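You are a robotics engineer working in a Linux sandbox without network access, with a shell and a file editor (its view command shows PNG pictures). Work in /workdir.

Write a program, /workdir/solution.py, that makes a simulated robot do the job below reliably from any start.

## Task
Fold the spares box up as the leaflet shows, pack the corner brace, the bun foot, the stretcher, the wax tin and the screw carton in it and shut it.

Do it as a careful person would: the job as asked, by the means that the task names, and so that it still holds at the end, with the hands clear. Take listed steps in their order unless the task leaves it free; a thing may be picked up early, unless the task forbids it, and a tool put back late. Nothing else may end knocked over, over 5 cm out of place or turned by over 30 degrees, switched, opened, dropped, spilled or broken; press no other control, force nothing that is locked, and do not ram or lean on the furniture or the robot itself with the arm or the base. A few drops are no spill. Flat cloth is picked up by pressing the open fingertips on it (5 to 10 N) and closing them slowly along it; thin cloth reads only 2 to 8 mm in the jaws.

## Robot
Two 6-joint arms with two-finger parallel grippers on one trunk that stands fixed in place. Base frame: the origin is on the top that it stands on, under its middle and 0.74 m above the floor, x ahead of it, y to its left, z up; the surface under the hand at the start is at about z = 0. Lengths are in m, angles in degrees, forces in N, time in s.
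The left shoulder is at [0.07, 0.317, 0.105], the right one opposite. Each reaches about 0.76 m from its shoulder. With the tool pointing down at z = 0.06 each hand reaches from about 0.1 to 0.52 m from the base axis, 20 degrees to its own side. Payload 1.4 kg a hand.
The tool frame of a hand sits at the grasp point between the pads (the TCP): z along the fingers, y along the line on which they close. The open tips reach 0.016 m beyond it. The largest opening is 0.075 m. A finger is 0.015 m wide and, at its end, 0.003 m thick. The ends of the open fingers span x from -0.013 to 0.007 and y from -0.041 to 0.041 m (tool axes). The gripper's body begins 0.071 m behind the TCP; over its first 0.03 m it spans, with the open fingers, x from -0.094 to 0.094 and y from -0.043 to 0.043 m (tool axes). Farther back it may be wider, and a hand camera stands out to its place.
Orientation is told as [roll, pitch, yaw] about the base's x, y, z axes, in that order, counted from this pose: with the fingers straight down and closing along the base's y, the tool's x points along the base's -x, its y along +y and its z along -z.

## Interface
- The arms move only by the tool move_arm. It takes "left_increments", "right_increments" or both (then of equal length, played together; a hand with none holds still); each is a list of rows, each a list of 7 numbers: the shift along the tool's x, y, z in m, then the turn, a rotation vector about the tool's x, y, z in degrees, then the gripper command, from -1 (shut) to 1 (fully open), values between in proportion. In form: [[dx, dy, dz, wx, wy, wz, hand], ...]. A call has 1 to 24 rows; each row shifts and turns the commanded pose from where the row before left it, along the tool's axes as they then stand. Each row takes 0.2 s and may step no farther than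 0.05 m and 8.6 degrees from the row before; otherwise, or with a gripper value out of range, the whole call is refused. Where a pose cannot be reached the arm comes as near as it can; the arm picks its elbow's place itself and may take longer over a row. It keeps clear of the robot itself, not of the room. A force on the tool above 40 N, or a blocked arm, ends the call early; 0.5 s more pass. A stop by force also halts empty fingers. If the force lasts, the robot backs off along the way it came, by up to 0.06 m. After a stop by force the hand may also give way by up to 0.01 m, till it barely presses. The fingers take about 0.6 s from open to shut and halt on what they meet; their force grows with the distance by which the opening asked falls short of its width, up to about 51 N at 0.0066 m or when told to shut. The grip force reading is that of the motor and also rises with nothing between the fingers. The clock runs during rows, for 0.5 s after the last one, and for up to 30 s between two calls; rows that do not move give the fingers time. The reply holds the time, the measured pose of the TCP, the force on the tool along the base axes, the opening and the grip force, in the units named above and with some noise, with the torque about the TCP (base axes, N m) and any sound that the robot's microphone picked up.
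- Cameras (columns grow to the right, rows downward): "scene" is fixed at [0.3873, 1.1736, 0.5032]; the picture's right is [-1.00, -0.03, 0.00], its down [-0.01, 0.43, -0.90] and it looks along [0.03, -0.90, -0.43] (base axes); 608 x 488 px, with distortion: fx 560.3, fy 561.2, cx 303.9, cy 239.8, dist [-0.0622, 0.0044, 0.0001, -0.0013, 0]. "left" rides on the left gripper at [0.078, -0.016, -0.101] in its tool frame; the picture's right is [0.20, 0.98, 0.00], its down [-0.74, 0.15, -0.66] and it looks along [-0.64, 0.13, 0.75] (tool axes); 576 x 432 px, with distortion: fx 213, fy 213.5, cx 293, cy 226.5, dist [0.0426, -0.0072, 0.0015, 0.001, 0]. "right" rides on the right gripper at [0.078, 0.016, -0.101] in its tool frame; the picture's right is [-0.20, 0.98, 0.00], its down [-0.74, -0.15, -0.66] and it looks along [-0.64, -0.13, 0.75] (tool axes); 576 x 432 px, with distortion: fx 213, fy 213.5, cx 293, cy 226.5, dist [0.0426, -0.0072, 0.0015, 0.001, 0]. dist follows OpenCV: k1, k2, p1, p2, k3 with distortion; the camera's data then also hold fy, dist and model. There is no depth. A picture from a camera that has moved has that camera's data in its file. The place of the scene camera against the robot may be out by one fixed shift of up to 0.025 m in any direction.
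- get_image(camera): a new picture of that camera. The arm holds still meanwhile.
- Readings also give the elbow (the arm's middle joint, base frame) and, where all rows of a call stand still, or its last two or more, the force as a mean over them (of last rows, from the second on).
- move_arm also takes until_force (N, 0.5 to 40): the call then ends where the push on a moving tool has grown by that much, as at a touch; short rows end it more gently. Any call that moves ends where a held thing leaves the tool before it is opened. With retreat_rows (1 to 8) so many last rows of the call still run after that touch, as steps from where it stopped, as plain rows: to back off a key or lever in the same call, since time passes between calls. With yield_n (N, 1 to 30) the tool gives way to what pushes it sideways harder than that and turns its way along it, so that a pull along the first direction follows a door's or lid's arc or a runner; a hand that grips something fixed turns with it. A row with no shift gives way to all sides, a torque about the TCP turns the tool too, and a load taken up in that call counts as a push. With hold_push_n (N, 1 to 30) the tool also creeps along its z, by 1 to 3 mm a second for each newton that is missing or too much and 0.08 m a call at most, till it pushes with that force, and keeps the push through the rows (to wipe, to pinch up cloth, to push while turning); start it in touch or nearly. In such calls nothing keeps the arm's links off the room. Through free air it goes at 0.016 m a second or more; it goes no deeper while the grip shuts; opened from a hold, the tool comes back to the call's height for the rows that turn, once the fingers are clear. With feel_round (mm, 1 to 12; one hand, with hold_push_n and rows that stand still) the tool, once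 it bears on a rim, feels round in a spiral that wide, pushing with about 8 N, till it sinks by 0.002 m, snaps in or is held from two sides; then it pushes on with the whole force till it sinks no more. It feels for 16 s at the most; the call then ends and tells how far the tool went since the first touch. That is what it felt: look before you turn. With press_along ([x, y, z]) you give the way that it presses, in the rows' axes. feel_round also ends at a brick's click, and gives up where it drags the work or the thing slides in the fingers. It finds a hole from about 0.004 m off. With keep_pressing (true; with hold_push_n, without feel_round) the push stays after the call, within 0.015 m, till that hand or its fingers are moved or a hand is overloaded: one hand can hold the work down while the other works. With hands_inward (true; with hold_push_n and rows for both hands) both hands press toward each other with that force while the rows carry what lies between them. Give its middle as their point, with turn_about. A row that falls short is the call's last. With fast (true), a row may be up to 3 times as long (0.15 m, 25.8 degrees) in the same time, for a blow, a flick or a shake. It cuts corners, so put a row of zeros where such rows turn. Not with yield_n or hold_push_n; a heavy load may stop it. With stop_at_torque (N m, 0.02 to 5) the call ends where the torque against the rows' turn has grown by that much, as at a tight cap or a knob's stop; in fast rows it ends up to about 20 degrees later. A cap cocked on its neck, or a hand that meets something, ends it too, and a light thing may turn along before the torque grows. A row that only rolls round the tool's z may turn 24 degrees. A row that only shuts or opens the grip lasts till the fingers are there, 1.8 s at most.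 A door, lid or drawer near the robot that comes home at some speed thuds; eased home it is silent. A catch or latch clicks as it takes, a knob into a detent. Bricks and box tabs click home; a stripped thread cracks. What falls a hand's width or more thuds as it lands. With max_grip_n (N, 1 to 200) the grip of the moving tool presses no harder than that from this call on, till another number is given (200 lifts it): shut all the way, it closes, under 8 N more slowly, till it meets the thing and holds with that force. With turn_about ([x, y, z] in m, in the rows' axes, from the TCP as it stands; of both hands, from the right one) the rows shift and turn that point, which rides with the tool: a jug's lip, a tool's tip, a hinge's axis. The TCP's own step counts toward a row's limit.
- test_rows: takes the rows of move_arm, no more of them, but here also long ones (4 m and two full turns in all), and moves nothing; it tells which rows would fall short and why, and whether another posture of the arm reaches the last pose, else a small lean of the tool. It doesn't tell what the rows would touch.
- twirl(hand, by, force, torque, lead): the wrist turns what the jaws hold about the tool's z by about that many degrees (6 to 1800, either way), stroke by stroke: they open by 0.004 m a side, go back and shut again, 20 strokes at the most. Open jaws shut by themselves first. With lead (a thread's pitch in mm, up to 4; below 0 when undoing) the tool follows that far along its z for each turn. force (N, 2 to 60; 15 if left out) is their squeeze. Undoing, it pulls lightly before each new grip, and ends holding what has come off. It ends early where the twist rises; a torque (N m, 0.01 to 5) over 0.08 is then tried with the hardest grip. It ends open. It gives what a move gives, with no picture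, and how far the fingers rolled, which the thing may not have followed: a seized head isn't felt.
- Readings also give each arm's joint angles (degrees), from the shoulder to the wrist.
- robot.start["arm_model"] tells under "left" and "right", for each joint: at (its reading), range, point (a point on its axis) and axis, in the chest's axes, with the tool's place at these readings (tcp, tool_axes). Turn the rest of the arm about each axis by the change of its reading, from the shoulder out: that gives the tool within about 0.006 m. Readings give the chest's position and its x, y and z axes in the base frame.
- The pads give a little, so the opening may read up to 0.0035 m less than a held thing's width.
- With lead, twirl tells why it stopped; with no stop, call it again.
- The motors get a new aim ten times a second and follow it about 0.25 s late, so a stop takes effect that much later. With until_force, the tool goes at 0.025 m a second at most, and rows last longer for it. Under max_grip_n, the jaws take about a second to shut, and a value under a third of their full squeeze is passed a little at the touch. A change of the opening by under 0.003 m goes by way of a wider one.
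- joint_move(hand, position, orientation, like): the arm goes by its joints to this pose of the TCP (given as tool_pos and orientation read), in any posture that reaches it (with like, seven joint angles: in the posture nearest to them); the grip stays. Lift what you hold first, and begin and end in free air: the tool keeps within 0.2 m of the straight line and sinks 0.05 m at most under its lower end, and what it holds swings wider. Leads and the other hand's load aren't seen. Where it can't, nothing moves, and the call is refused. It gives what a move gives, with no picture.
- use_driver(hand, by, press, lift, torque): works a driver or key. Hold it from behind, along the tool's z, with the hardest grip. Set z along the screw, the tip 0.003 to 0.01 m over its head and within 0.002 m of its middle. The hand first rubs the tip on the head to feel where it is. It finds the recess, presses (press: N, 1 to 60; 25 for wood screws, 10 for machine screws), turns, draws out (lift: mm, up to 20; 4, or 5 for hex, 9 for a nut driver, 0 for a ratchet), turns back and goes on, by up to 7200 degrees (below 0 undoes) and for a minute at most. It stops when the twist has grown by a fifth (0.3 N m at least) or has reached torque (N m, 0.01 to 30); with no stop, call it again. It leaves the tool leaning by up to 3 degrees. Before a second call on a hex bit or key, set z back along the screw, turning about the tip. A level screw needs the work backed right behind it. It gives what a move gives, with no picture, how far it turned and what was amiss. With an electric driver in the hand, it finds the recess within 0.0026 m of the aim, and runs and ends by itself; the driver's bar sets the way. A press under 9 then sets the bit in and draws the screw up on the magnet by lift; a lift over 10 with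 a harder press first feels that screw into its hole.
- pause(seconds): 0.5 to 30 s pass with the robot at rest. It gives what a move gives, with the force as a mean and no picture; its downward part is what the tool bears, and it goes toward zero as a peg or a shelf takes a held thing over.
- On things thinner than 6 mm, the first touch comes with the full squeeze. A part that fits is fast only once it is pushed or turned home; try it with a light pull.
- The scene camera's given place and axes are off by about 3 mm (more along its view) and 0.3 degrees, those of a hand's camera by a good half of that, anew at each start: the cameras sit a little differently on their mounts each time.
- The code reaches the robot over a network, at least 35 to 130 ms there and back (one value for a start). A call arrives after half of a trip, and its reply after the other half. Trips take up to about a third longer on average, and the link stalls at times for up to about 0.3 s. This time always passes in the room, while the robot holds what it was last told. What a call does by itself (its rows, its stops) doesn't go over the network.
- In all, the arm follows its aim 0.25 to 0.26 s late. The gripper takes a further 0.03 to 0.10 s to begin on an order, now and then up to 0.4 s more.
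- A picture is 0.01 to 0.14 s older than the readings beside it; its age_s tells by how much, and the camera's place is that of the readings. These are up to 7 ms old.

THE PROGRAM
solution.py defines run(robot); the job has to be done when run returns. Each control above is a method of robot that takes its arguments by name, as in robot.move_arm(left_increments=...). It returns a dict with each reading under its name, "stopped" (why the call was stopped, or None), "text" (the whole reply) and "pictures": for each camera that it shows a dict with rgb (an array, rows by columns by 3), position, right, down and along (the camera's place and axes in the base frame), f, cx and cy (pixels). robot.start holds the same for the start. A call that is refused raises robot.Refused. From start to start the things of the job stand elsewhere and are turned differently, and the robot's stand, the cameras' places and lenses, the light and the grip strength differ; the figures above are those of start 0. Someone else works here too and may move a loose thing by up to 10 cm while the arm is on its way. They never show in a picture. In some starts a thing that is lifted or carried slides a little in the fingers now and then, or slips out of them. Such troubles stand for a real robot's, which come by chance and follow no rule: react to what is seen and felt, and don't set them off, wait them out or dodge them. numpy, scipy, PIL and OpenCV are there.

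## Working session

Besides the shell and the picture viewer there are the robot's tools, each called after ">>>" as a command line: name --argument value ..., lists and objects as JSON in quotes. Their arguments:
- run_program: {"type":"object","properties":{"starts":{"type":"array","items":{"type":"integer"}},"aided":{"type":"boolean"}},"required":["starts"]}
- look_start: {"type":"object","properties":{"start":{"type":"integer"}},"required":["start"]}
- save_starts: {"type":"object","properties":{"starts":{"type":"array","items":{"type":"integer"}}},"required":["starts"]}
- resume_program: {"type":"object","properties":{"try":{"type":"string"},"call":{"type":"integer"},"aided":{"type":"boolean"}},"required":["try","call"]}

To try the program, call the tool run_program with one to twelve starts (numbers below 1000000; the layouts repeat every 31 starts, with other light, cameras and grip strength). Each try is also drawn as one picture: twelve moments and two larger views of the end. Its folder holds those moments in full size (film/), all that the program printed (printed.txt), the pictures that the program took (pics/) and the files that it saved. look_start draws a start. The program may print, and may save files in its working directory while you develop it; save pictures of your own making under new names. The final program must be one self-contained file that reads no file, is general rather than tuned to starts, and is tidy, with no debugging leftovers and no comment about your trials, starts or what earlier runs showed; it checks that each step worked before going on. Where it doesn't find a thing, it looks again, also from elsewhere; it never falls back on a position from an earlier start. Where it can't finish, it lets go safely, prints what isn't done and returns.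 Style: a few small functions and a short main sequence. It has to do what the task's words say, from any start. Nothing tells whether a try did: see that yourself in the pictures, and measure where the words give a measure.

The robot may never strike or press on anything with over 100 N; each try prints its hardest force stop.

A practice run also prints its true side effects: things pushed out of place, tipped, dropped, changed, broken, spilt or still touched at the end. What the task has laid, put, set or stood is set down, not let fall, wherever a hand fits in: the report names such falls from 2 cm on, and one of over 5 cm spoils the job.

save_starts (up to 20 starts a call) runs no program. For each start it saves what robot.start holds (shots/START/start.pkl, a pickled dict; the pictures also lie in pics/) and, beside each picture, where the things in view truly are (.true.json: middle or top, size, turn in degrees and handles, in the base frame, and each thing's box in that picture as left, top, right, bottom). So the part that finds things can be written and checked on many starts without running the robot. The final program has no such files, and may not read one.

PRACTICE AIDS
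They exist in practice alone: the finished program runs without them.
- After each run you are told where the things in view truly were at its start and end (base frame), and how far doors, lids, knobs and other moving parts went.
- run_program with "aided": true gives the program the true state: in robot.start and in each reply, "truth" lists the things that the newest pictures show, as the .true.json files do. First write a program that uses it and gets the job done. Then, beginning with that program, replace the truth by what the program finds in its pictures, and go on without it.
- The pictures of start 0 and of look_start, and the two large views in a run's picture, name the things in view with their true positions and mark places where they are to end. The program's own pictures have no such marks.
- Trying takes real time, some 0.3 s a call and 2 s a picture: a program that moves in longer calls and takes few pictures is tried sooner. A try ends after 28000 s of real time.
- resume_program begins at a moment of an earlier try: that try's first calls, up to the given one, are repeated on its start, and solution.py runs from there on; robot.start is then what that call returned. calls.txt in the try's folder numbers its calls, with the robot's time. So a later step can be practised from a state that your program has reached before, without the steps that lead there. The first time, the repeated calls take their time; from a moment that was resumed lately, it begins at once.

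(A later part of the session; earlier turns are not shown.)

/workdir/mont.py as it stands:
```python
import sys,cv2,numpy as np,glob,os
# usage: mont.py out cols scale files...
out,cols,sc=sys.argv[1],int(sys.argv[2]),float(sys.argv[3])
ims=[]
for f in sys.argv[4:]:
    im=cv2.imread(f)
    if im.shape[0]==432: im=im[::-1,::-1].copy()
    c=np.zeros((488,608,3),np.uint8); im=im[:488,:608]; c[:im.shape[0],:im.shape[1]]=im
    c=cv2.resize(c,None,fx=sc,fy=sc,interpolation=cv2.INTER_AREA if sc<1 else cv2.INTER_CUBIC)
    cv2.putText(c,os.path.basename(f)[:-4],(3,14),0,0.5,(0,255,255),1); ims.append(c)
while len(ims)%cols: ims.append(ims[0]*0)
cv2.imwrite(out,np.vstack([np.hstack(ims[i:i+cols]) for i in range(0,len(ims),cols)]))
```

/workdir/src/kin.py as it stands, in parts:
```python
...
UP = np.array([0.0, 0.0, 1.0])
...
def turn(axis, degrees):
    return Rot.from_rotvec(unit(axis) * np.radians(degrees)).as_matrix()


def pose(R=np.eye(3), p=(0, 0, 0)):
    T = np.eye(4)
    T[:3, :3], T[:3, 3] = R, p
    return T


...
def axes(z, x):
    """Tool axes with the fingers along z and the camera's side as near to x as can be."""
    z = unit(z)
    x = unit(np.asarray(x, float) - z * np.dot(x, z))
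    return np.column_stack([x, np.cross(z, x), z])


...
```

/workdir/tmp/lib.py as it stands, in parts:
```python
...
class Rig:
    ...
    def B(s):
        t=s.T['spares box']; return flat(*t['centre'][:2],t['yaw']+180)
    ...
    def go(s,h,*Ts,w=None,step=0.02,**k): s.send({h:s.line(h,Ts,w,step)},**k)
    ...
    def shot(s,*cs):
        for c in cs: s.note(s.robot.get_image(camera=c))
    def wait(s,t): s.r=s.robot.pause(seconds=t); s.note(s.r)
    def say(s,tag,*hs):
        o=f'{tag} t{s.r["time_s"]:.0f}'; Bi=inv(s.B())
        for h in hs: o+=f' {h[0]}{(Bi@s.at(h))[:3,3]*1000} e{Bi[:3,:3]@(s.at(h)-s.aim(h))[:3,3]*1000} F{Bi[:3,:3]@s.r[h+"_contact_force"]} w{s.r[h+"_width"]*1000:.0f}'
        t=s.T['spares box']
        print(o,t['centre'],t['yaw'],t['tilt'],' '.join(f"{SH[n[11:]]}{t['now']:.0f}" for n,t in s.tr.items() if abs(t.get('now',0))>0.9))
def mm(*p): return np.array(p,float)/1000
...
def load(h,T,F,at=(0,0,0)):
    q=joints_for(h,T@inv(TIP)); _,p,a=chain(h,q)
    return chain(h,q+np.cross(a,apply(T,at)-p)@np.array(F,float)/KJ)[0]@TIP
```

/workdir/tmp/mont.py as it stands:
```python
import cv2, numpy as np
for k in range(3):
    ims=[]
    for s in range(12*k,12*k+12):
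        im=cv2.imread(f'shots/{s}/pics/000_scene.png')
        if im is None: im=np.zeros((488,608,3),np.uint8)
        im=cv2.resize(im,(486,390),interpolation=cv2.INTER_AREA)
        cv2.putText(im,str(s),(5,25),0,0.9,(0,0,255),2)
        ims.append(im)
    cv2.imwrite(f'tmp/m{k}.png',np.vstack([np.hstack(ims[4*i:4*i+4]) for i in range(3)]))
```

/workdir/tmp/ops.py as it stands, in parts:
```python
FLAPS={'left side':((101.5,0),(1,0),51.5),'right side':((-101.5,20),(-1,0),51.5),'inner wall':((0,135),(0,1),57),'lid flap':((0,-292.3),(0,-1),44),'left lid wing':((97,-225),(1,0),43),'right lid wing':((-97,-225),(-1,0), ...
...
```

```bash
cd /workdir && ls . src tmp runs && cat src/kin.py src/cam.py tmp/lib.py tmp/ops.py tmp/exp3.py last.sh
```

```text
.:
last.sh
mont.py
pics
runs
shots
solution.py
src
start0
tmp

runs:
003_start0
004_start0
005_start0
005_start12
005_start24
005_start5
006_start0
006_start12
007_start0
008_start0
009_start0
010_start0
011_start0
012_start0

src:
cam.py
kin.py

tmp:
a.png
blank.png
exp1.py
exp2.py
exp3.py
fake.py
fit0.py
fit1.py
fit2.py
geo.py
grip.py
k.py
lay.py
layouts.pkl
leaf.py
lib.py
log.pkl
m0.png
m1.png
m2.png
mont.py
ops.py
t.py
import numpy as np
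import cv2
from scipy.spatial.transform import Rotation as Rot

UP = np.array([0.0, 0.0, 1.0])
FOOT = {"left": np.array([0.06, 0.3, 0.105]), "right": np.array([0.06, -0.3, 0.105])}
UPPER, FORE, WRIST, CRANK = 0.264, 0.2523, 0.0739, np.radians(13.76)
WRIST_TO_TCP = np.array([0.044, 0.0, 0.1664])
JOINT_LOW = np.radians([-148, -88, 2, -88, -88, -118])
JOINT_HIGH = np.radians([148, 118, 175, 88, 88, 118])


def unit(v):
    v = np.asarray(v, float)
    return v / np.linalg.norm(v)


def turn(axis, degrees):
    return Rot.from_rotvec(unit(axis) * np.radians(degrees)).as_matrix()


def pose(R=np.eye(3), p=(0, 0, 0)):
    T = np.eye(4)
    T[:3, :3], T[:3, 3] = R, p
    return T


def apply(T, points):
    return np.asarray(points, float) @ T[:3, :3].T + T[:3, 3]


def axes(z, x):
    """Tool axes with the fingers along z and the camera's side as near to x as can be."""
    z = unit(z)
    x = unit(np.asarray(x, float) - z * np.dot(x, z))
    return np.column_stack([x, np.cross(z, x), z])


def joints_for(hand, T):
    """Azimuth, shoulder, elbow, wrist pitch, wrist yaw and roll for a tool pose; None out of reach."""
    w = T[:3, 3] - T[:3, :3] @ WRIST_TO_TCP - FOOT[hand]
    azimuth = np.arctan2(w[1], w[0])
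    out = np.array([np.cos(azimuth), np.sin(azimuth), 0])
    side = np.array([-out[1], out[0], 0])
    x, z = T[:3, 0], T[:3, 2]
    yaw = np.arcsin(np.clip(z @ side, -1, 1))
    pitch = np.arctan2(z @ out, z[2]) % (2 * np.pi)
    r, h = w @ out - 0.02 - WRIST * np.sin(pitch), w[2] - WRIST * np.cos(pitch)
    c = (r * r + h * h - UPPER ** 2 - FORE ** 2) / (2 * UPPER * FORE)
    if abs(c) > 1:
        return None
    bend = np.arccos(c)
    shoulder = np.arctan2(r, h) - np.arctan2(FORE * np.sin(bend), UPPER + FORE * c)
    x0 = out * np.cos(pitch) - UP * np.sin(pitch)
    roll = np.arctan2(np.cross(x0, x) @ z, x0 @ x)
    return np.array([azimuth, shoulder, bend + CRANK, pitch - shoulder - bend - CRANK, yaw, roll])


def room(hand, T):
    """Degrees left to the nearest joint limit at a tool pose; below zero it can't be reached."""
    q = joints_for(hand, T)
    if q is None:
        return -90.0
    return np.degrees(min((q - JOINT_LOW).min(), (JOINT_HIGH - q).min(), q[2] - CRANK - 0.15))


def chain(hand, q):
    """Tool pose at these joint angles, with a point on each joint's axis and the axes."""
    out = np.array([np.cos(q[0]), np.sin(q[0]), 0])
    side = np.array([-out[1], out[0], 0])
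    lean = np.cumsum(q[1:4]) - [0, CRANK, 0]
    links = np.outer(np.sin(lean), out) + np.outer(np.cos(lean), UP)
    points = FOOT[hand] + np.cumsum([0 * out, 0.02 * out, *(links * [[UPPER], [FORE], [WRIST]]), 0 * out], axis=0)
    x0 = out * np.cos(lean[2]) - UP * np.sin(lean[2])
    z = links[2] * np.cos(q[4]) + side * np.sin(q[4])
    y0 = side * np.cos(q[4]) - links[2] * np.sin(q[4])
    R = np.column_stack([x0 * np.cos(q[5]) + y0 * np.sin(q[5]), y0 * np.cos(q[5]) - x0 * np.sin(q[5]), z])
    return pose(R, points[5] + R @ WRIST_TO_TCP), points, np.array([UP, side, side, side, -x0, z])


class View:
    """A picture with its lens and the camera's pose."""

    def __init__(self, picture):
        self.rgb = np.asarray(picture["rgb"], np.uint8)
        self.K = np.array([[picture["f"], 0, picture["cx"]], [0, picture.get("fy", picture["f"]), picture["cy"]], [0, 0, 1.0]])
        self.dist = np.array(picture.get("dist", np.zeros(5)), float)
        R = Rot.from_matrix(np.column_stack([picture["right"], picture["down"], picture["along"]])).as_matrix()
        self.T = pose(R, picture["position"])

    def project(self, points, T=None):
        """Pixels of points in the base frame; far outside the picture for what the lens can't see."""
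        T = self.T if T is None else T
        c = (np.asarray(points, float) - T[:3, 3]) @ T[:3, :3]
        depth = np.maximum(c[..., 2], 1e-4)
        x, y = c[..., 0] / depth, c[..., 1] / depth
        k1, k2, p1, p2, k3 = self.dist
        r2 = np.minimum(x * x + y * y, 3.2)
        scale = 1 + r2 * (k1 + r2 * (k2 + r2 * k3))
        x, y = np.clip(x, -4, 4), np.clip(y, -4, 4)
        u = x * scale + 2 * p1 * x * y + p2 * (r2 + 2 * x * x)
        v = y * scale + p1 * (r2 + 2 * y * y) + 2 * p2 * x * y
        return np.stack([self.K[0, 0] * u + self.K[0, 2], self.K[1, 1] * v + self.K[1, 2]], -1)

    def on_plane(self, pixels, z=0.0):
        """Points at height z that these pixels show."""
        xy = cv2.undistortPoints(np.asarray(pixels, float).reshape(-1, 1, 2), self.K, self.dist)[:, 0]
        rays = np.column_stack([xy, np.ones(len(xy))]) @ self.T[:3, :3].T
        return self.T[:3, 3] + rays * ((z - self.T[2, 3]) / np.minimum(rays[:, 2:], -1e-3))
import pickle
np.set_printoptions(suppress=True,linewidth=200,precision=1)
DOWN = np.diag([-1., 1, -1])
TIP=pose(p=[0,0,0.018]); KJ=np.array([80,80,80,10,10,10.]); inv=np.linalg.inv
def tool(r,h): return pose(Rot.from_euler('xyz',r[h+'_orientation'],degrees=True).as_matrix()@DOWN, r[h+'_tool_pos'])
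def flat(x,y,a): return pose(turn(UP,a),[x,y,0])
OFF={'left':np.radians([0.32,-0.16,0.43,-1.3,-1.02,1.92]),'right':np.radians([-0.4,0.2,0.33,0.0,2.04,3.87])}
def between(A,B,t): return pose(A[:3,:3]@Rot.from_rotvec(Rot.from_matrix(A[:3,:3].T@B[:3,:3]).as_rotvec()*t).as_matrix(),A[:3,3]+(B[:3,3]-A[:3,3])*t)
def gap(A,B): return np.linalg.norm(A[:3,3]-B[:3,3]),np.degrees(Rot.from_matrix(A[:3,:3].T@B[:3,:3]).magnitude())
SH={'right front ear':'RFE','right back ear':'RBE','left front ear':'LFE','left back ear':'LBE','right side':'RS','left side':'LS','front wall':'FW','wall top':'WT','inner wall':'IW','back wall':'BW','lid':'LID','lid flap':'FL','right lid wing':'RW','left lid wing':'LW'}
class Rig:
    def __init__(s,robot):
        s.robot=robot; s.r=robot.start if 'left_tool_pos' in robot.start else robot.pause(seconds=0.5)
        s.cmd={h:tool(s.r,h) for h in FOOT}; s.w={h:s.r[h+'_width'] for h in FOOT}; s.T={}; s.log=[]; s.note(s.r)
    def note(s,r):
        s.tr={t['name']:t for t in r.get('truth',[])}; s.T.update(s.tr)
    def B(s):
        t=s.T['spares box']; return flat(*t['centre'][:2],t['yaw']+180)
    def true(s,h,T): return chain(h,joints_for(h,T)+OFF[h])[0]@TIP
    def read(s,h,T): return chain(h,joints_for(h,T@inv(TIP))-OFF[h])[0]
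    def at(s,h): return s.true(h,tool(s.r,h))
    def aim(s,h): return s.true(h,s.cmd[h])
    def send(s,paths,**k):
        n=max(len(p) for p in paths.values()); rows={}
        for h,p in paths.items():
            p=list(p)+[p[-1]]*(n-len(p)); rows[h]=[]
            for T,w in p:
                if room(h,T@inv(TIP))<0: raise Exception(f'reach {h} {T[:3,3]*1000} {joints_for(h,T@inv(TIP))}')
                C=s.read(h,T); d=inv(s.cmd[h])@C; s.cmd[h]=C; s.w[h]=w
                rows[h].append([*map(float,d[:3,3]),*map(float,Rot.from_matrix(d[:3,:3]).as_rotvec(degrees=True)),float(np.clip(w/0.0375-1,-1,1))])
        for i in range(0,n,24):
            s.r=s.robot.move_arm(**{h+'_increments':v[i:i+24] for h,v in rows.items()},**k); s.note(s.r)
            s.log.append((dict(s.cmd),s.r)); pickle.dump(s.log,open('log.pkl','wb'))
            ex=[l for l in s.r['text'].split('\n') if not l.startswith(('left_','right_','chest','time_s','stops so')) and 'allow a turn' not in l]
            if ex: print('   !',ex)
            if s.r['stopped']:
                for h in paths: s.cmd[h]=tool(s.r,h)
                break
    def line(s,h,Ts,w=None,step=0.02,ang=6):
        A=s.aim(h); out=[]; w=s.w[h] if w is None else w
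        for T in Ts:
            d,a=gap(A,T); n=int(max(1,np.ceil(d/step),np.ceil(a/ang)))
            out+=[(between(A,T,i/n),w) for i in range(1,n+1)]; A=T
        return out
    def go(s,h,*Ts,w=None,step=0.02,**k): s.send({h:s.line(h,Ts,w,step)},**k)
    def jgo(s,h,T,w=None):
        q0=joints_for(h,s.aim(h)@inv(TIP)); q1=joints_for(h,T@inv(TIP)) if np.ndim(T)==2 else np.radians(T)
        n=int(np.ceil(np.degrees(np.linalg.norm(q1-q0))/5))+1
        s.go(h,*[chain(h,q0+(q1-q0)*i/n)[0]@TIP for i in range(1,n+1)],w=w,step=0.045)
    def shot(s,*cs):
        for c in cs: s.note(s.robot.get_image(camera=c))
    def wait(s,t): s.r=s.robot.pause(seconds=t); s.note(s.r)
    def say(s,tag,*hs):
        o=f'{tag} t{s.r["time_s"]:.0f}'; Bi=inv(s.B())
        for h in hs: o+=f' {h[0]}{(Bi@s.at(h))[:3,3]*1000} e{Bi[:3,:3]@(s.at(h)-s.aim(h))[:3,3]*1000} F{Bi[:3,:3]@s.r[h+"_contact_force"]} w{s.r[h+"_width"]*1000:.0f}'
        t=s.T['spares box']
        print(o,t['centre'],t['yaw'],t['tilt'],' '.join(f"{SH[n[11:]]}{t['now']:.0f}" for n,t in s.tr.items() if abs(t.get('now',0))>0.9))
def mm(*p): return np.array(p,float)/1000
def dirn(az,el): az,el=np.radians([az,el]); return np.array([np.cos(az)*np.cos(el),np.sin(az)*np.cos(el),-np.sin(el)])

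def load(h,T,F,at=(0,0,0)):
    q=joints_for(h,T@inv(TIP)); _,p,a=chain(h,q)
    return chain(h,q+np.cross(a,apply(T,at)-p)@np.array(F,float)/KJ)[0]@TIP
FLAPS={'left side':((101.5,0),(1,0),51.5),'right side':((-101.5,20),(-1,0),51.5),'inner wall':((0,135),(0,1),57),'lid flap':((0,-292.3),(0,-1),44),'left lid wing':((97,-225),(1,0),43),'right lid wing':((-97,-225),(-1,0),43)}
def erect(g,h,name,sgn,over=(30,),N=18,FA=26,d=7,roll=34,keep=False):
    B=g.B(); c,o,Lf=FLAPS[name]; out=np.array([*o,0.]); c=mm(*c,0); al=np.cross(out,UP)
    S=axes([0,0,-1],al*sgn); sA=-np.sign(S[:,1]@out)
    ang=lambda: ' '.join(f"{SH[n[11:]]}{t['now']:.0f}" for n,t in g.tr.items() if abs(t.get('now',0))>0.9 and (n[11:]==name or name=='inner wall' and n[11:] in('wall top','front wall')))
    def P(dA,zA,phi,w,FA=0,FB=0,Fu=0):
        Rm=turn(al,phi)@S; w=w/1000
        T=B@pose(Rm,c-out*dA/1000+UP*zA/1000-sA*Rm[:,1]*w/2)
        q=joints_for(h,T@inv(TIP)); _,p,a=chain(h,q)
        tq=np.cross(a,apply(T,[0,sA*w/2,0])-p)@(B[:3,:3]@(-Fu*out-FA*UP))+np.cross(a,apply(T,[0,-sA*w/2,0])-p)@[0,0,-FB]
        return chain(h,q+tq/KJ)[0]@TIP
    def rep(t):
        T=inv(g.B())@g.at(h); w=g.r[h+'_width']; A=apply(T,[0,sA*w/2,0])-c
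        return f" |{t} d{-A@out*1000:.1f} z{A[2]*1000:.1f} phi{np.degrees(np.arcsin(T[:3,2]@out)):.0f} w{w*1000:.0f} g{g.r[h+'_finger_force']:.0f} {ang()}"
    w0=min(Lf+d+8,75)
    g.jgo(h,P(d,75,-2,w0),w=w0/1000); g.go(h,P(d,10,-2,w0))
    g.go(h,P(d,0,-2,w0,3,1),step=.004)
    g.go(h,P(d,-2,-2,w0,FA,3)); s=name+rep('down'); w=Lf+d
    for k in range(6):
        g.go(h,P(d,-2,-2,w,FA,3,3),w=0,max_grip_n=N); s+=rep('shut'); w=g.r[h+'_width']*1000
        if w<25: break
        g.go(h,*[P(d,-2,f,w,FA,-2,3) for f in np.linspace(3,roll,6)],step=.03); s+=rep('roll')
        if k and g.r[h+'_width']<0.02: break
        g.go(h,P(d,-2,roll,w+6,FA),w=(w+6)/1000)
        g.go(h,*[P(d,-2,f,w+6,FA) for f in np.linspace(roll,-2,6)],P(d,-2,-2,w+6,FA,3),step=.03); s+=rep('back')+'\n'
    g.go(h,P(2,-1,0,3,15),w=0,max_grip_n=200); s+=rep('up')
    def G(th,r=20): return B@pose(turn(al,th)@S,c+mm(0,0,1.5)+turn(al,th)@UP*r/1000)
    g.go(h,P(2,1,0,3,3),w=0.012); g.go(h,G(0)); g.go(h,G(0),w=0); s+=rep('grip')
    if keep: print(s); return G
    for th in over:
        g.go(h,G(0),w=0)
        g.go(h,*[G(f) for f in np.linspace(0,th,7)]); s+='\n'+rep(f'over{th}')
        g.go(h,*[G(f) for f in np.linspace(th,0,7)]); g.go(h,G(0),w=0.04); s+=rep('free')
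    g.go(h,G(0,80)); print(s); g.say('end')
def run(robot):
    g=Rig(robot); B=g.B(); L,R='left','right'
    g.jgo(R,[25,-15,85,70,0,0]); g.jgo(R,[65,25,75,70,0,0]); g.shot('right')
    erect(g,L,'left side',1,(20,30,40)); g.wait(20); g.say('waited'); g.shot('left','scene')
    erect(g,L,'right side',-1,(35,)); g.shot('left','scene')
#!/bin/bash
# last.sh N cols scale : montage of the last N pictures of the newest run
d=$(ls -d runs/* | tail -1); python3 mont.py tmp/a.png ${2:-3} ${3:-0.8} $(ls $d/pics/*.png | tail -$1)
```

>>> run_program --starts '[0]' --aided true

```text
start 0: the program ran to its end; ended at 155 s after 91 calls; force stops 2, the hardest at 40 N; side effects: none; picture: runs/013_start0/film.png
truly, at the start (base frame, m): spares box middle [0.322, 0.347, 0.002], turned 147.0 degrees; corner brace middle [0.435, 0.632, 0.016], turned -178.0 degrees; spares box inside top [0.321, 0.346, 0.003], turned 147.0 degrees; bun foot middle [0.523, 0.565, 0.014], turned -6.0 degrees; stretcher middle [0.657, 0.497, 0.011], turned -155.0 degrees; wax tin middle [0.284, -0.018, 0.011], turned -149.0 degrees; screw carton middle [0.14, -0.204, 0.013], turned -78.0 degrees; spares box right front ear middle [0.275, 0.509, 0.002], turned to -0.0 degrees (shut 90.0, open 0.0); spares box right side middle [0.215, 0.417, 0.002], turned to 0.0 degrees (shut 90.0, open 0.0); spares box right back ear middle [0.156, 0.325, 0.002], turned to 0.0 degrees (shut 90.0, open 0.0); tape measure middle [0.198, -0.071, 0.019], turned -49.0 degrees; spares box front wall middle [0.382, 0.439, 0.002], turned to -0.0 degrees (shut 90.0, open 0.0); spares box wall top middle [0.397, 0.463, 0.002], turned to -0.0 degrees (shut 90.0, open 0.0); spares box inner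 wall middle [0.413, 0.487, 0.002], turned to -0.0 degrees (shut 90.0, open 0.0); spares box back wall middle [0.262, 0.255, 0.002], turned to -0.0 degrees (shut 90.0, open 0.0); spares box right lid wing middle [0.105, 0.229, 0.002], turned to 0.0 degrees (shut 90.0, open 0.0)
truly, at the end (base frame, m): spares box middle [0.316, 0.348, 0.002], turned 145.0 degrees; corner brace middle [0.435, 0.632, 0.016], turned -178.0 degrees; spares box inside top [0.315, 0.347, 0.003], turned 145.0 degrees; bun foot middle [0.523, 0.565, 0.014], turned -6.0 degrees; stretcher middle [0.657, 0.497, 0.011], turned -155.0 degrees; wax tin middle [0.284, -0.018, 0.011], turned -149.0 degrees; spares box right side middle [0.223, 0.413, 0.024], turned to 63.4 degrees (shut 90.0, open 0.0); spares box right front ear middle [0.287, 0.503, 0.024], turned to 0.2 degrees (shut 90.0, open 0.0); spares box right back ear middle [0.161, 0.324, 0.024], turned to 0.2 degrees (shut 90.0, open 0.0); spares box left lid wing middle [0.285, 0.103, 0.002], turned to 0.1 degrees (shut 90.0, open 0.0); spares box lid flap middle [0.134, 0.092, 0.002], turned to 0.0 degrees (shut 90.0, open 0.0); tape measure middle [0.198, -0.071, 0.019], turned -49.0 degrees; spares box front wall middle [0.379, 0.438, 0.002], turned to 0.4 degrees (shut 90.0, open 0.0); spares box lid middle [0.192, 0.173, 0.002], turned to 0.0 degrees (shut 90.0, open 0.0); spares box wall top middle [0.396, 0.461, 0.002], turned to -0.0 degrees (shut 90.0, open 0.0); spares box back wall middle [0.252, 0.258, 0.002], turned to -0.0 degrees (shut 90.0, open 0.0)
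truly, parts that move: spares box right front ear turns from 90 (shut) to 0 (open) degrees: -0 at the start, -0 to 0.2 on the way, 0.2 at the end; spares box right side turns from 90 (shut) to 0 (open) degrees: 0 at the start, 0 to 125.5 on the way, 63.4 at the end; spares box right back ear turns from 90 (shut) to 0 (open) degrees: 0 at the start, 0 to 0.3 on the way, 0.2 at the end; spares box front wall turns from 90 (shut) to 0 (open) degrees: -0 at the start, -0 to 1.1 on the way, 0.4 at the end; spares box wall top turns from 90 (shut) to 0 (open) degrees: -0 at the start, -0 to -0 on the way, -0 at the end; spares box inner wall turns from 90 (shut) to 0 (open) degrees: -0 at the start, -0 to -0 on the way, -0 at the end; spares box back wall turns from 90 (shut) to 0 (open) degrees: -0 at the start, -0.2 to 0.2 on the way, -0 at the end; spares box right lid wing turns from 90 (shut) to 0 (open) degrees: 0 at the start, 0 to 0 on the way, 0 at the end
left side |down d8.9 z-4.6 phi-2 w67 g0  |shut d10.2 z-4.7 phi-3 w61 g15  |roll d5.1 z-4.0 phi29 w8 g0 LS15 |back d2.7 z-4.3 phi-1 w66 g0 LS15
 |shut d4.9 z-4.9 phi-3 w54 g0 LS15 |roll d1.0 z-4.0 phi34 w46 g15 LS53 |back d-4.0 z-3.7 phi0 w60 g0 LS21
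 |shut d-0.8 z-4.7 phi-1 w47 g0 LS21 |roll d1.0 z-4.3 phi34 w45 g14 LS58 |back d-3.2 z-4.0 phi0 w53 g0 LS22
 |shut d-0.4 z-4.7 phi-1 w46 g15 LS22 |roll d1.0 z-4.2 phi34 w44 g15 LS59 |back d-2.9 z-3.8 phi0 w52 g0 LS24
 |shut d0.1 z-4.8 phi-1 w46 g14 LS25 |roll d1.5 z-4.0 phi34 w43 g15 LS62 |back d-1.8 z-4.8 phi-0 w51 g0 LS26
 |shut d0.2 z-5.0 phi-1 w45 g14 LS27 |roll d2.0 z-4.5 phi34 w42 g15 LS66 |back d-1.0 z-4.7 phi-0 w50 g0 LS27
 |up d-0.0 z18.5 phi0 w2 g51 LS90 |grip d-2.8 z20.2 phi-1 w2 g51 LS86
 |over20 d0.1 z17.9 phi19 w2 g51 LS106 |free d5.7 z21.8 phi-0 w40 g0 LS54
 |over30 d13.5 z27.2 phi31 w2 g51 LS120 |free d14.2 z25.5 phi1 w40 g1 LS65
 |over40 d15.8 z20.5 phi40 w2 g51 LS130 |free d19.3 z25.3 phi1 w40 g0 LS71
end t80 [0.32, 0.347, 0.002] 147.0 0 LS68
waited t100 [0.32, 0.347, 0.002] 147.0 0 LS68
   ! ['stopped in row 1 (left hand): the force on the tool passed its limit at 40 N (the readings are from after the stop); the commanded pose is now the measured one']
   ! ['stopped in row 1 (left hand): the force on the tool passed its limit at 40 N (the readings are from after the stop); the commanded pose is now the measured one']
right side |down d2.5 z-5.2 phi-1 w66 g0  |shut d4.0 z-3.4 phi-2 w58 g5  |roll d3.1 z0.3 phi-2 w54 g0  |back d2.4 z-5.3 phi-1 w64 g0 
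 |shut d4.9 z1.4 phi-2 w56 g0  |roll d1.0 z-1.2 phi34 w47 g12 RS37 |back d-3.9 z-5.3 phi0 w62 g0 RS8
 |shut d-2.9 z-5.4 phi-1 w49 g0 RS8 |roll d1.7 z-1.4 phi35 w47 g15 RS45 |back d-3.3 z-5.2 phi1 w55 g0 RS11
 |shut d-2.5 z-5.0 phi-0 w47 g15 RS11 |roll d2.1 z-1.4 phi35 w47 g14 RS47 |back d-2.8 z-5.4 phi0 w53 g0 RS14
 |shut d-1.6 z-4.8 phi-0 w47 g14 RS15 |roll d2.2 z-1.2 phi35 w46 g14 RS52 |back d-3.0 z-5.0 phi1 w53 g0 RS17
 |shut d-1.4 z-4.8 phi-0 w47 g14 RS16 |roll d2.7 z-1.4 phi35 w46 g15 RS53 |back d-2.9 z-5.4 phi1 w53 g0 RS18
 |up d-15.4 z10.9 phi4 w22 g51 RS41 |grip d-1.9 z33.4 phi-3 w2 g29 RS84
 |over35 d20.8 z27.7 phi36 w2 g51 RS126 |free d21.7 z33.9 phi3 w40 g0 RS68
end t155 [0.316, 0.348, 0.002] 145.0 0 RS63
```

```bash
cd /workdir && ./last.sh 4 2 1.0
```

```text
(no output)
```

View /workdir/tmp/a.png

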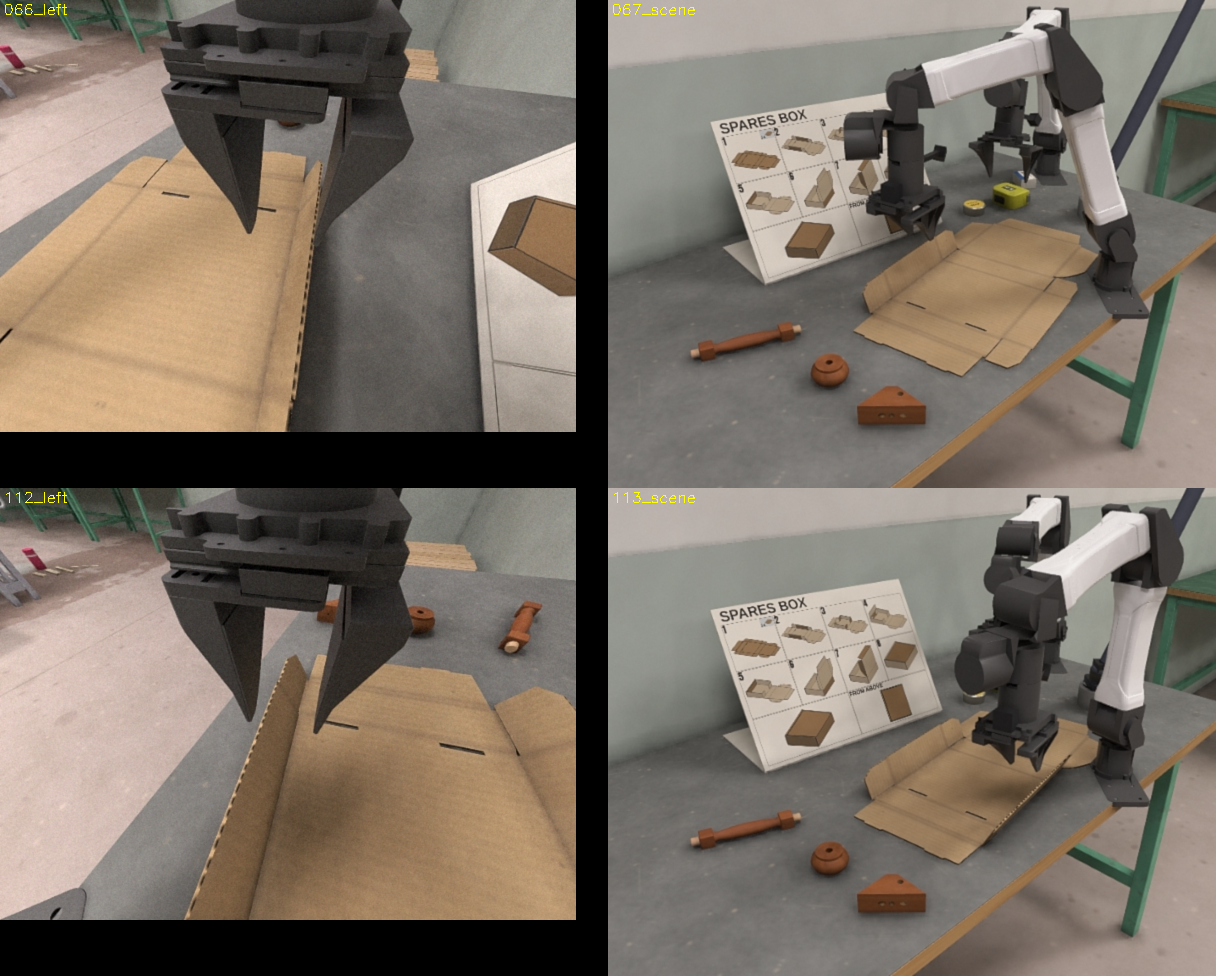

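View /workdir/runs/013_start0/film.png

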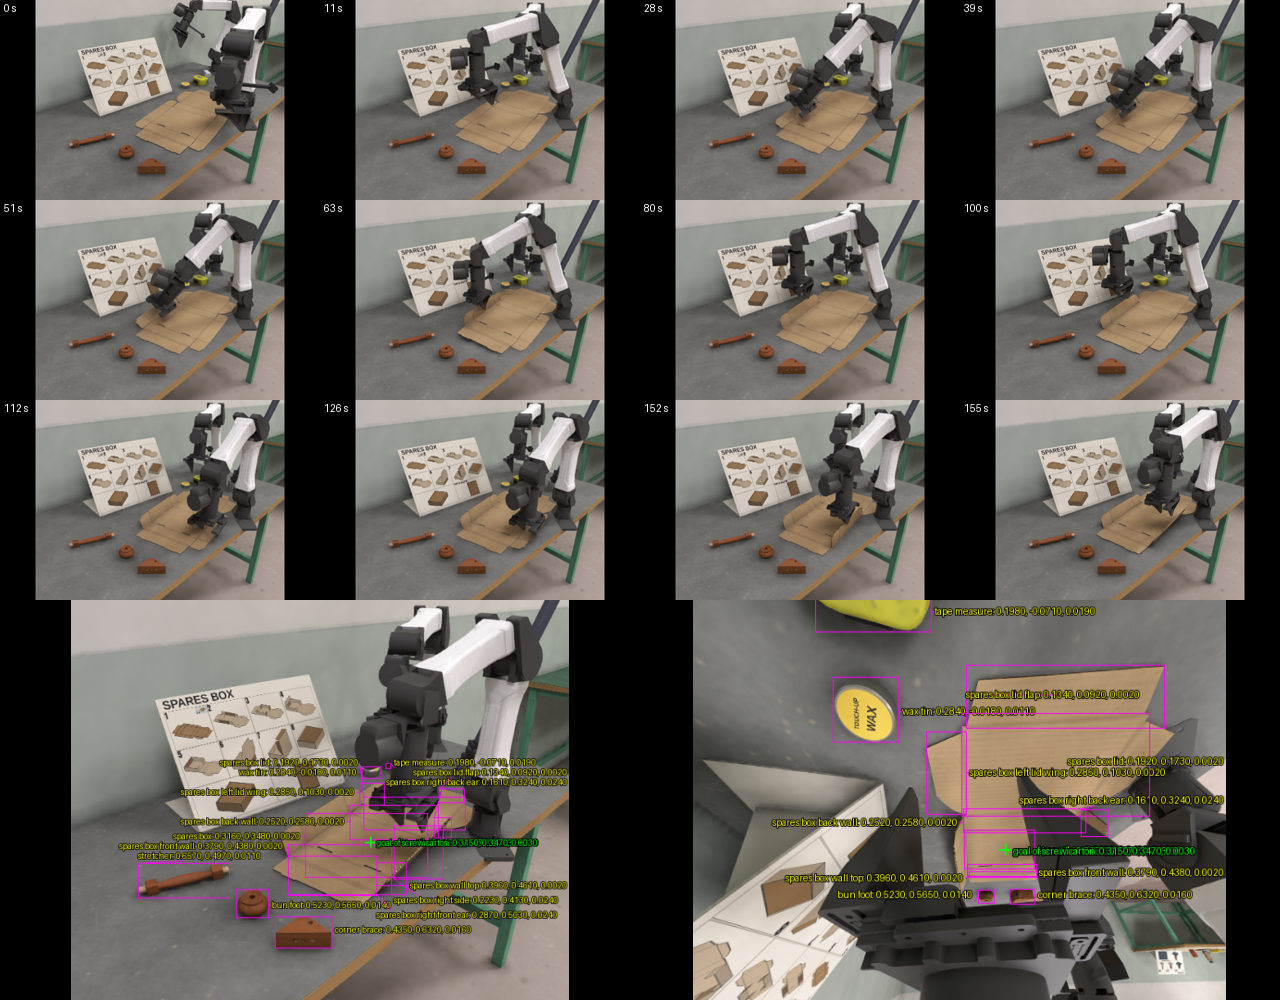

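```bash
cd /workdir && tail -4 runs/013_start0/calls.txt && python3 -c "
import pickle,numpy as np
L=pickle.load(open('runs/013_start0/log.pkl','rb'))
for c,r in L:
    if r['time_s']<25 or 100<r['time_s']<122: print(r['time_s'],r['left_contact_force'],r['left_tool_pos'],r['left_width'],r['stopped'] and 'STOP')
"
cat > tmp/exp4.py <<'E'
def run(robot):
    g=Rig(robot); g.shot('left'); B=g.B(); h='left'
    c,o,Lf=FLAPS['right side']; out=np.array([*o,0.]); c=mm(*c,0); al=np.cross(out,UP); S=axes([0,0,-1],-al)
    def G(th,r=22): return g.B()@pose(turn(al,th)@S,c+mm(0,0,1.5)+turn(al,th)@UP*r/1000)
    g.go(h,G(-20,70),w=0.04); g.go(h,G(-20))
    for th,t in((25,2),(25,8),(25,25),(40,10)):
        g.go(h,G(-15),w=0,max_grip_n=200)
        g.go(h,*[G(f) for f in np.linspace(-15,th,7)]); g.wait(t); g.say(f'over {th} {t}',h)
        g.go(h,*[G(f) for f in np.linspace(th,0,7)]); g.go(h,G(0),w=0.07); g.go(h,G(-15)); g.say('free',h)
E
cat src/kin.py src/cam.py tmp/lib.py tmp/ops.py tmp/exp4.py > solution.py
```

```text
88 153.3 s move_arm
89 154.6 s move_arm
90 154.7 s get_image
91 154.7 s get_image
2.2 [-0.1, 0.1, 0.9] [0.1593, 0.5417, 0.1284] 0.075 None
5.4 [0.0, 0.3, 0.0] [0.1593, 0.5417, 0.1284] 0.075 None
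10.8 [1.2, 0.5, 1.0] [0.3941, 0.3451, 0.1037] 0.067 None
12.3 [0.5, 0.1, -0.6] [0.426, 0.2777, 0.0927] 0.067 None
13.8 [1.8, -0.5, 0.2] [0.4276, 0.2775, 0.0295] 0.067 None
15.4 [1.3, 0.1, 4.4] [0.4277, 0.2788, 0.0162] 0.067 None
16.5 [0.1, -0.4, 29.2] [0.4265, 0.2785, 0.0127] 0.0671 None
17.6 [3.8, -0.3, 28.8] [0.4232, 0.2815, 0.0125] 0.0607 None
21.3 [0.3, 1.4, 22.0] [0.3978, 0.2964, 0.0129] 0.0083 None
22.6 [1.5, -0.6, 23.1] [0.4156, 0.2854, 0.0255] 0.0649 None
24.5 [1.0, 0.1, 28.2] [0.4325, 0.2764, 0.0138] 0.0663 None
103.8 [0.6, 1.1, 0.1] [0.2196, 0.4306, 0.0929] 0.0661 None
105.1 [-0.4, -0.3, 1.4] [0.2202, 0.4314, 0.0304] 0.0661 None
106.5 [-2.1, 0.3, 4.4] [0.219, 0.432, 0.018] 0.0661 None
107.5 [-0.5, 0.1, 28.2] [0.2158, 0.4314, 0.0139] 0.0661 None
108.2 [0.5, 0.9, 29.9] [0.2211, 0.4295, 0.0153] 0.0576 None
108.9 [0.1, -1.3, 0.0] [0.2205, 0.426, 0.0188] 0.0538 STOP
110.5 [-0.8, -1.9, 29.1] [0.2367, 0.4205, 0.0336] 0.0623 None
112.4 [1.3, -0.9, 30.9] [0.2173, 0.4284, 0.0138] 0.0638 None
113.7 [-0.6, 0.4, -0.1] [0.2194, 0.4232, 0.02] 0.0562 STOP
115.7 [-3.6, 0.9, 27.5] [0.2367, 0.4207, 0.0298] 0.0473 None
117.0 [0.6, -0.8, 27.4] [0.2318, 0.4249, 0.0335] 0.0608 None
118.9 [-2.0, 0.0, 31.3] [0.2128, 0.4316, 0.0147] 0.0621 None
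119.8 [-2.9, 2.2, 30.6] [0.2185, 0.4273, 0.0137] 0.0488 None
```

>>> resume_program --try "013_start0" --call 89 --aided true

```text
start 0: the program ran to its end; ended at 240 s after 27 calls; force stops 2, the hardest at 40 N; side effects: none; picture: runs/014_start0/film.png
truly, at the start (base frame, m): spares box middle [0.322, 0.347, 0.002], turned 147.0 degrees; corner brace middle [0.435, 0.632, 0.016], turned -178.0 degrees; spares box inside top [0.321, 0.346, 0.003], turned 147.0 degrees; bun foot middle [0.523, 0.565, 0.014], turned -6.0 degrees; stretcher middle [0.657, 0.497, 0.011], turned -155.0 degrees; wax tin middle [0.284, -0.018, 0.011], turned -149.0 degrees; screw carton middle [0.14, -0.204, 0.013], turned -78.0 degrees; spares box right front ear middle [0.275, 0.509, 0.002], turned to -0.0 degrees (shut 90.0, open 0.0); spares box right side middle [0.215, 0.417, 0.002], turned to 0.0 degrees (shut 90.0, open 0.0); spares box right back ear middle [0.156, 0.325, 0.002], turned to 0.0 degrees (shut 90.0, open 0.0); tape measure middle [0.198, -0.071, 0.019], turned -49.0 degrees; spares box front wall middle [0.382, 0.439, 0.002], turned to -0.0 degrees (shut 90.0, open 0.0); spares box wall top middle [0.397, 0.463, 0.002], turned to -0.0 degrees (shut 90.0, open 0.0); spares box inner wall middle [0.413, 0.487, 0.002], turned to -0.0 degrees (shut 90.0, open 0.0); spares box back wall middle [0.262, 0.255, 0.002], turned to -0.0 degrees (shut 90.0, open 0.0); spares box right lid wing middle [0.105, 0.229, 0.002], turned to 0.0 degrees (shut 90.0, open 0.0)
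truly, at the end (base frame, m): spares box middle [0.341, 0.331, 0.002], turned 142.0 degrees; corner brace middle [0.435, 0.632, 0.016], turned -178.0 degrees; spares box inside top [0.34, 0.33, 0.003], turned 142.0 degrees; bun foot middle [0.523, 0.565, 0.014], turned -6.0 degrees; stretcher middle [0.657, 0.497, 0.011], turned -155.0 degrees; wax tin middle [0.284, -0.018, 0.011], turned -149.0 degrees; spares box right side middle [0.257, 0.398, 0.026], turned to 75.6 degrees (shut 90.0, open 0.0); spares box right front ear middle [0.325, 0.484, 0.026], turned to 0.1 degrees (shut 90.0, open 0.0); spares box right back ear middle [0.189, 0.313, 0.026], turned to 0.2 degrees (shut 90.0, open 0.0); spares box lid flap middle [0.146, 0.085, 0.002], turned to 0.0 degrees (shut 90.0, open 0.0); spares box left lid wing middle [0.297, 0.088, 0.002], turned to 0.2 degrees (shut 90.0, open 0.0); tape measure middle [0.198, -0.071, 0.019], turned -49.0 degrees; spares box front wall middle [0.41, 0.417, 0.002], turned to 0.3 degrees (shut 90.0, open 0.0); spares box lid middle [0.208, 0.164, 0.002], turned to 0.1 degrees (shut 90.0, open 0.0); spares box wall top middle [0.428, 0.44, 0.002], turned to -0.0 degrees (shut 90.0, open 0.0); spares box back wall middle [0.273, 0.245, 0.002], turned to -0.1 degrees (shut 90.0, open 0.0)
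truly, parts that move: spares box right front ear turns from 90 (shut) to 0 (open) degrees: -0 at the start, -0 to 0.2 on the way, 0.1 at the end; spares box right side turns from 90 (shut) to 0 (open) degrees: 0 at the start, 0 to 127.8 on the way, 75.6 at the end; spares box right back ear turns from 90 (shut) to 0 (open) degrees: 0 at the start, 0 to 0.3 on the way, 0.2 at the end; spares box front wall turns from 90 (shut) to 0 (open) degrees: -0 at the start, -0 to 1.1 on the way, 0.3 at the end; spares box wall top turns from 90 (shut) to 0 (open) degrees: -0 at the start, -0 to -0 on the way, -0 at the end; spares box inner wall turns from 90 (shut) to 0 (open) degrees: -0 at the start, -0 to -0 on the way, -0 at the end; spares box back wall turns from 90 (shut) to 0 (open) degrees: -0 at the start, -0.2 to 0.3 on the way, -0.1 at the end; spares box right lid wing turns from 90 (shut) to 0 (open) degrees: 0 at the start, 0 to 0 on the way, 0 at the end
over 25 2 t164 l[-90.6  19.3  24.5] e[ 3.  -0.9  3. ] F[-0.9 -1.4  0.8] w2 [0.32, 0.345, 0.002] 145.0 0 RS112
free t168 l[-105.5   20.9   24.1] e[1.7 0.9 1.4] F[0.4 1.7 0.9] w70 [0.321, 0.344, 0.002] 144.0 0 RS63
over 25 8 t181 l[-89.5  19.8  25.6] e[ 3.3 -1.   4.2] F[-1.2 -1.1  1.7] w2 [0.326, 0.339, 0.002] 144.0 0 RS113
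free t185 l[-104.5   21.5   25.5] e[2.7 1.5 2.8] F[0.3 1.8 0.4] w70 [0.327, 0.337, 0.002] 144.0 0 RS63
over 25 25 t215 l[-90.5  16.2  25.4] e[ 3.1 -0.2  4. ] F[-0.8  0.8  1.6] w2 [0.334, 0.336, 0.002] 143.0 0 RS113
free t220 l[-104.2   20.9   25.3] e[3.  0.9 2.6] F[ 0.2  0.5 -0.4] w70 [0.336, 0.336, 0.002] 142.0 0 RS63
over 40 10 t234 l[-84.   19.   22.7] e[3.5 0.4 4.4] F[-0.   0.2  0.3] w2 [0.342, 0.332, 0.002] 142.0 0 RS128
free t240 l[-105.6   21.1   24.9] e[1.6 1.1 2.1] F[ 0.8 -0.5 -0.5] w70 [0.341, 0.331, 0.002] 142.0 0 RS76
```

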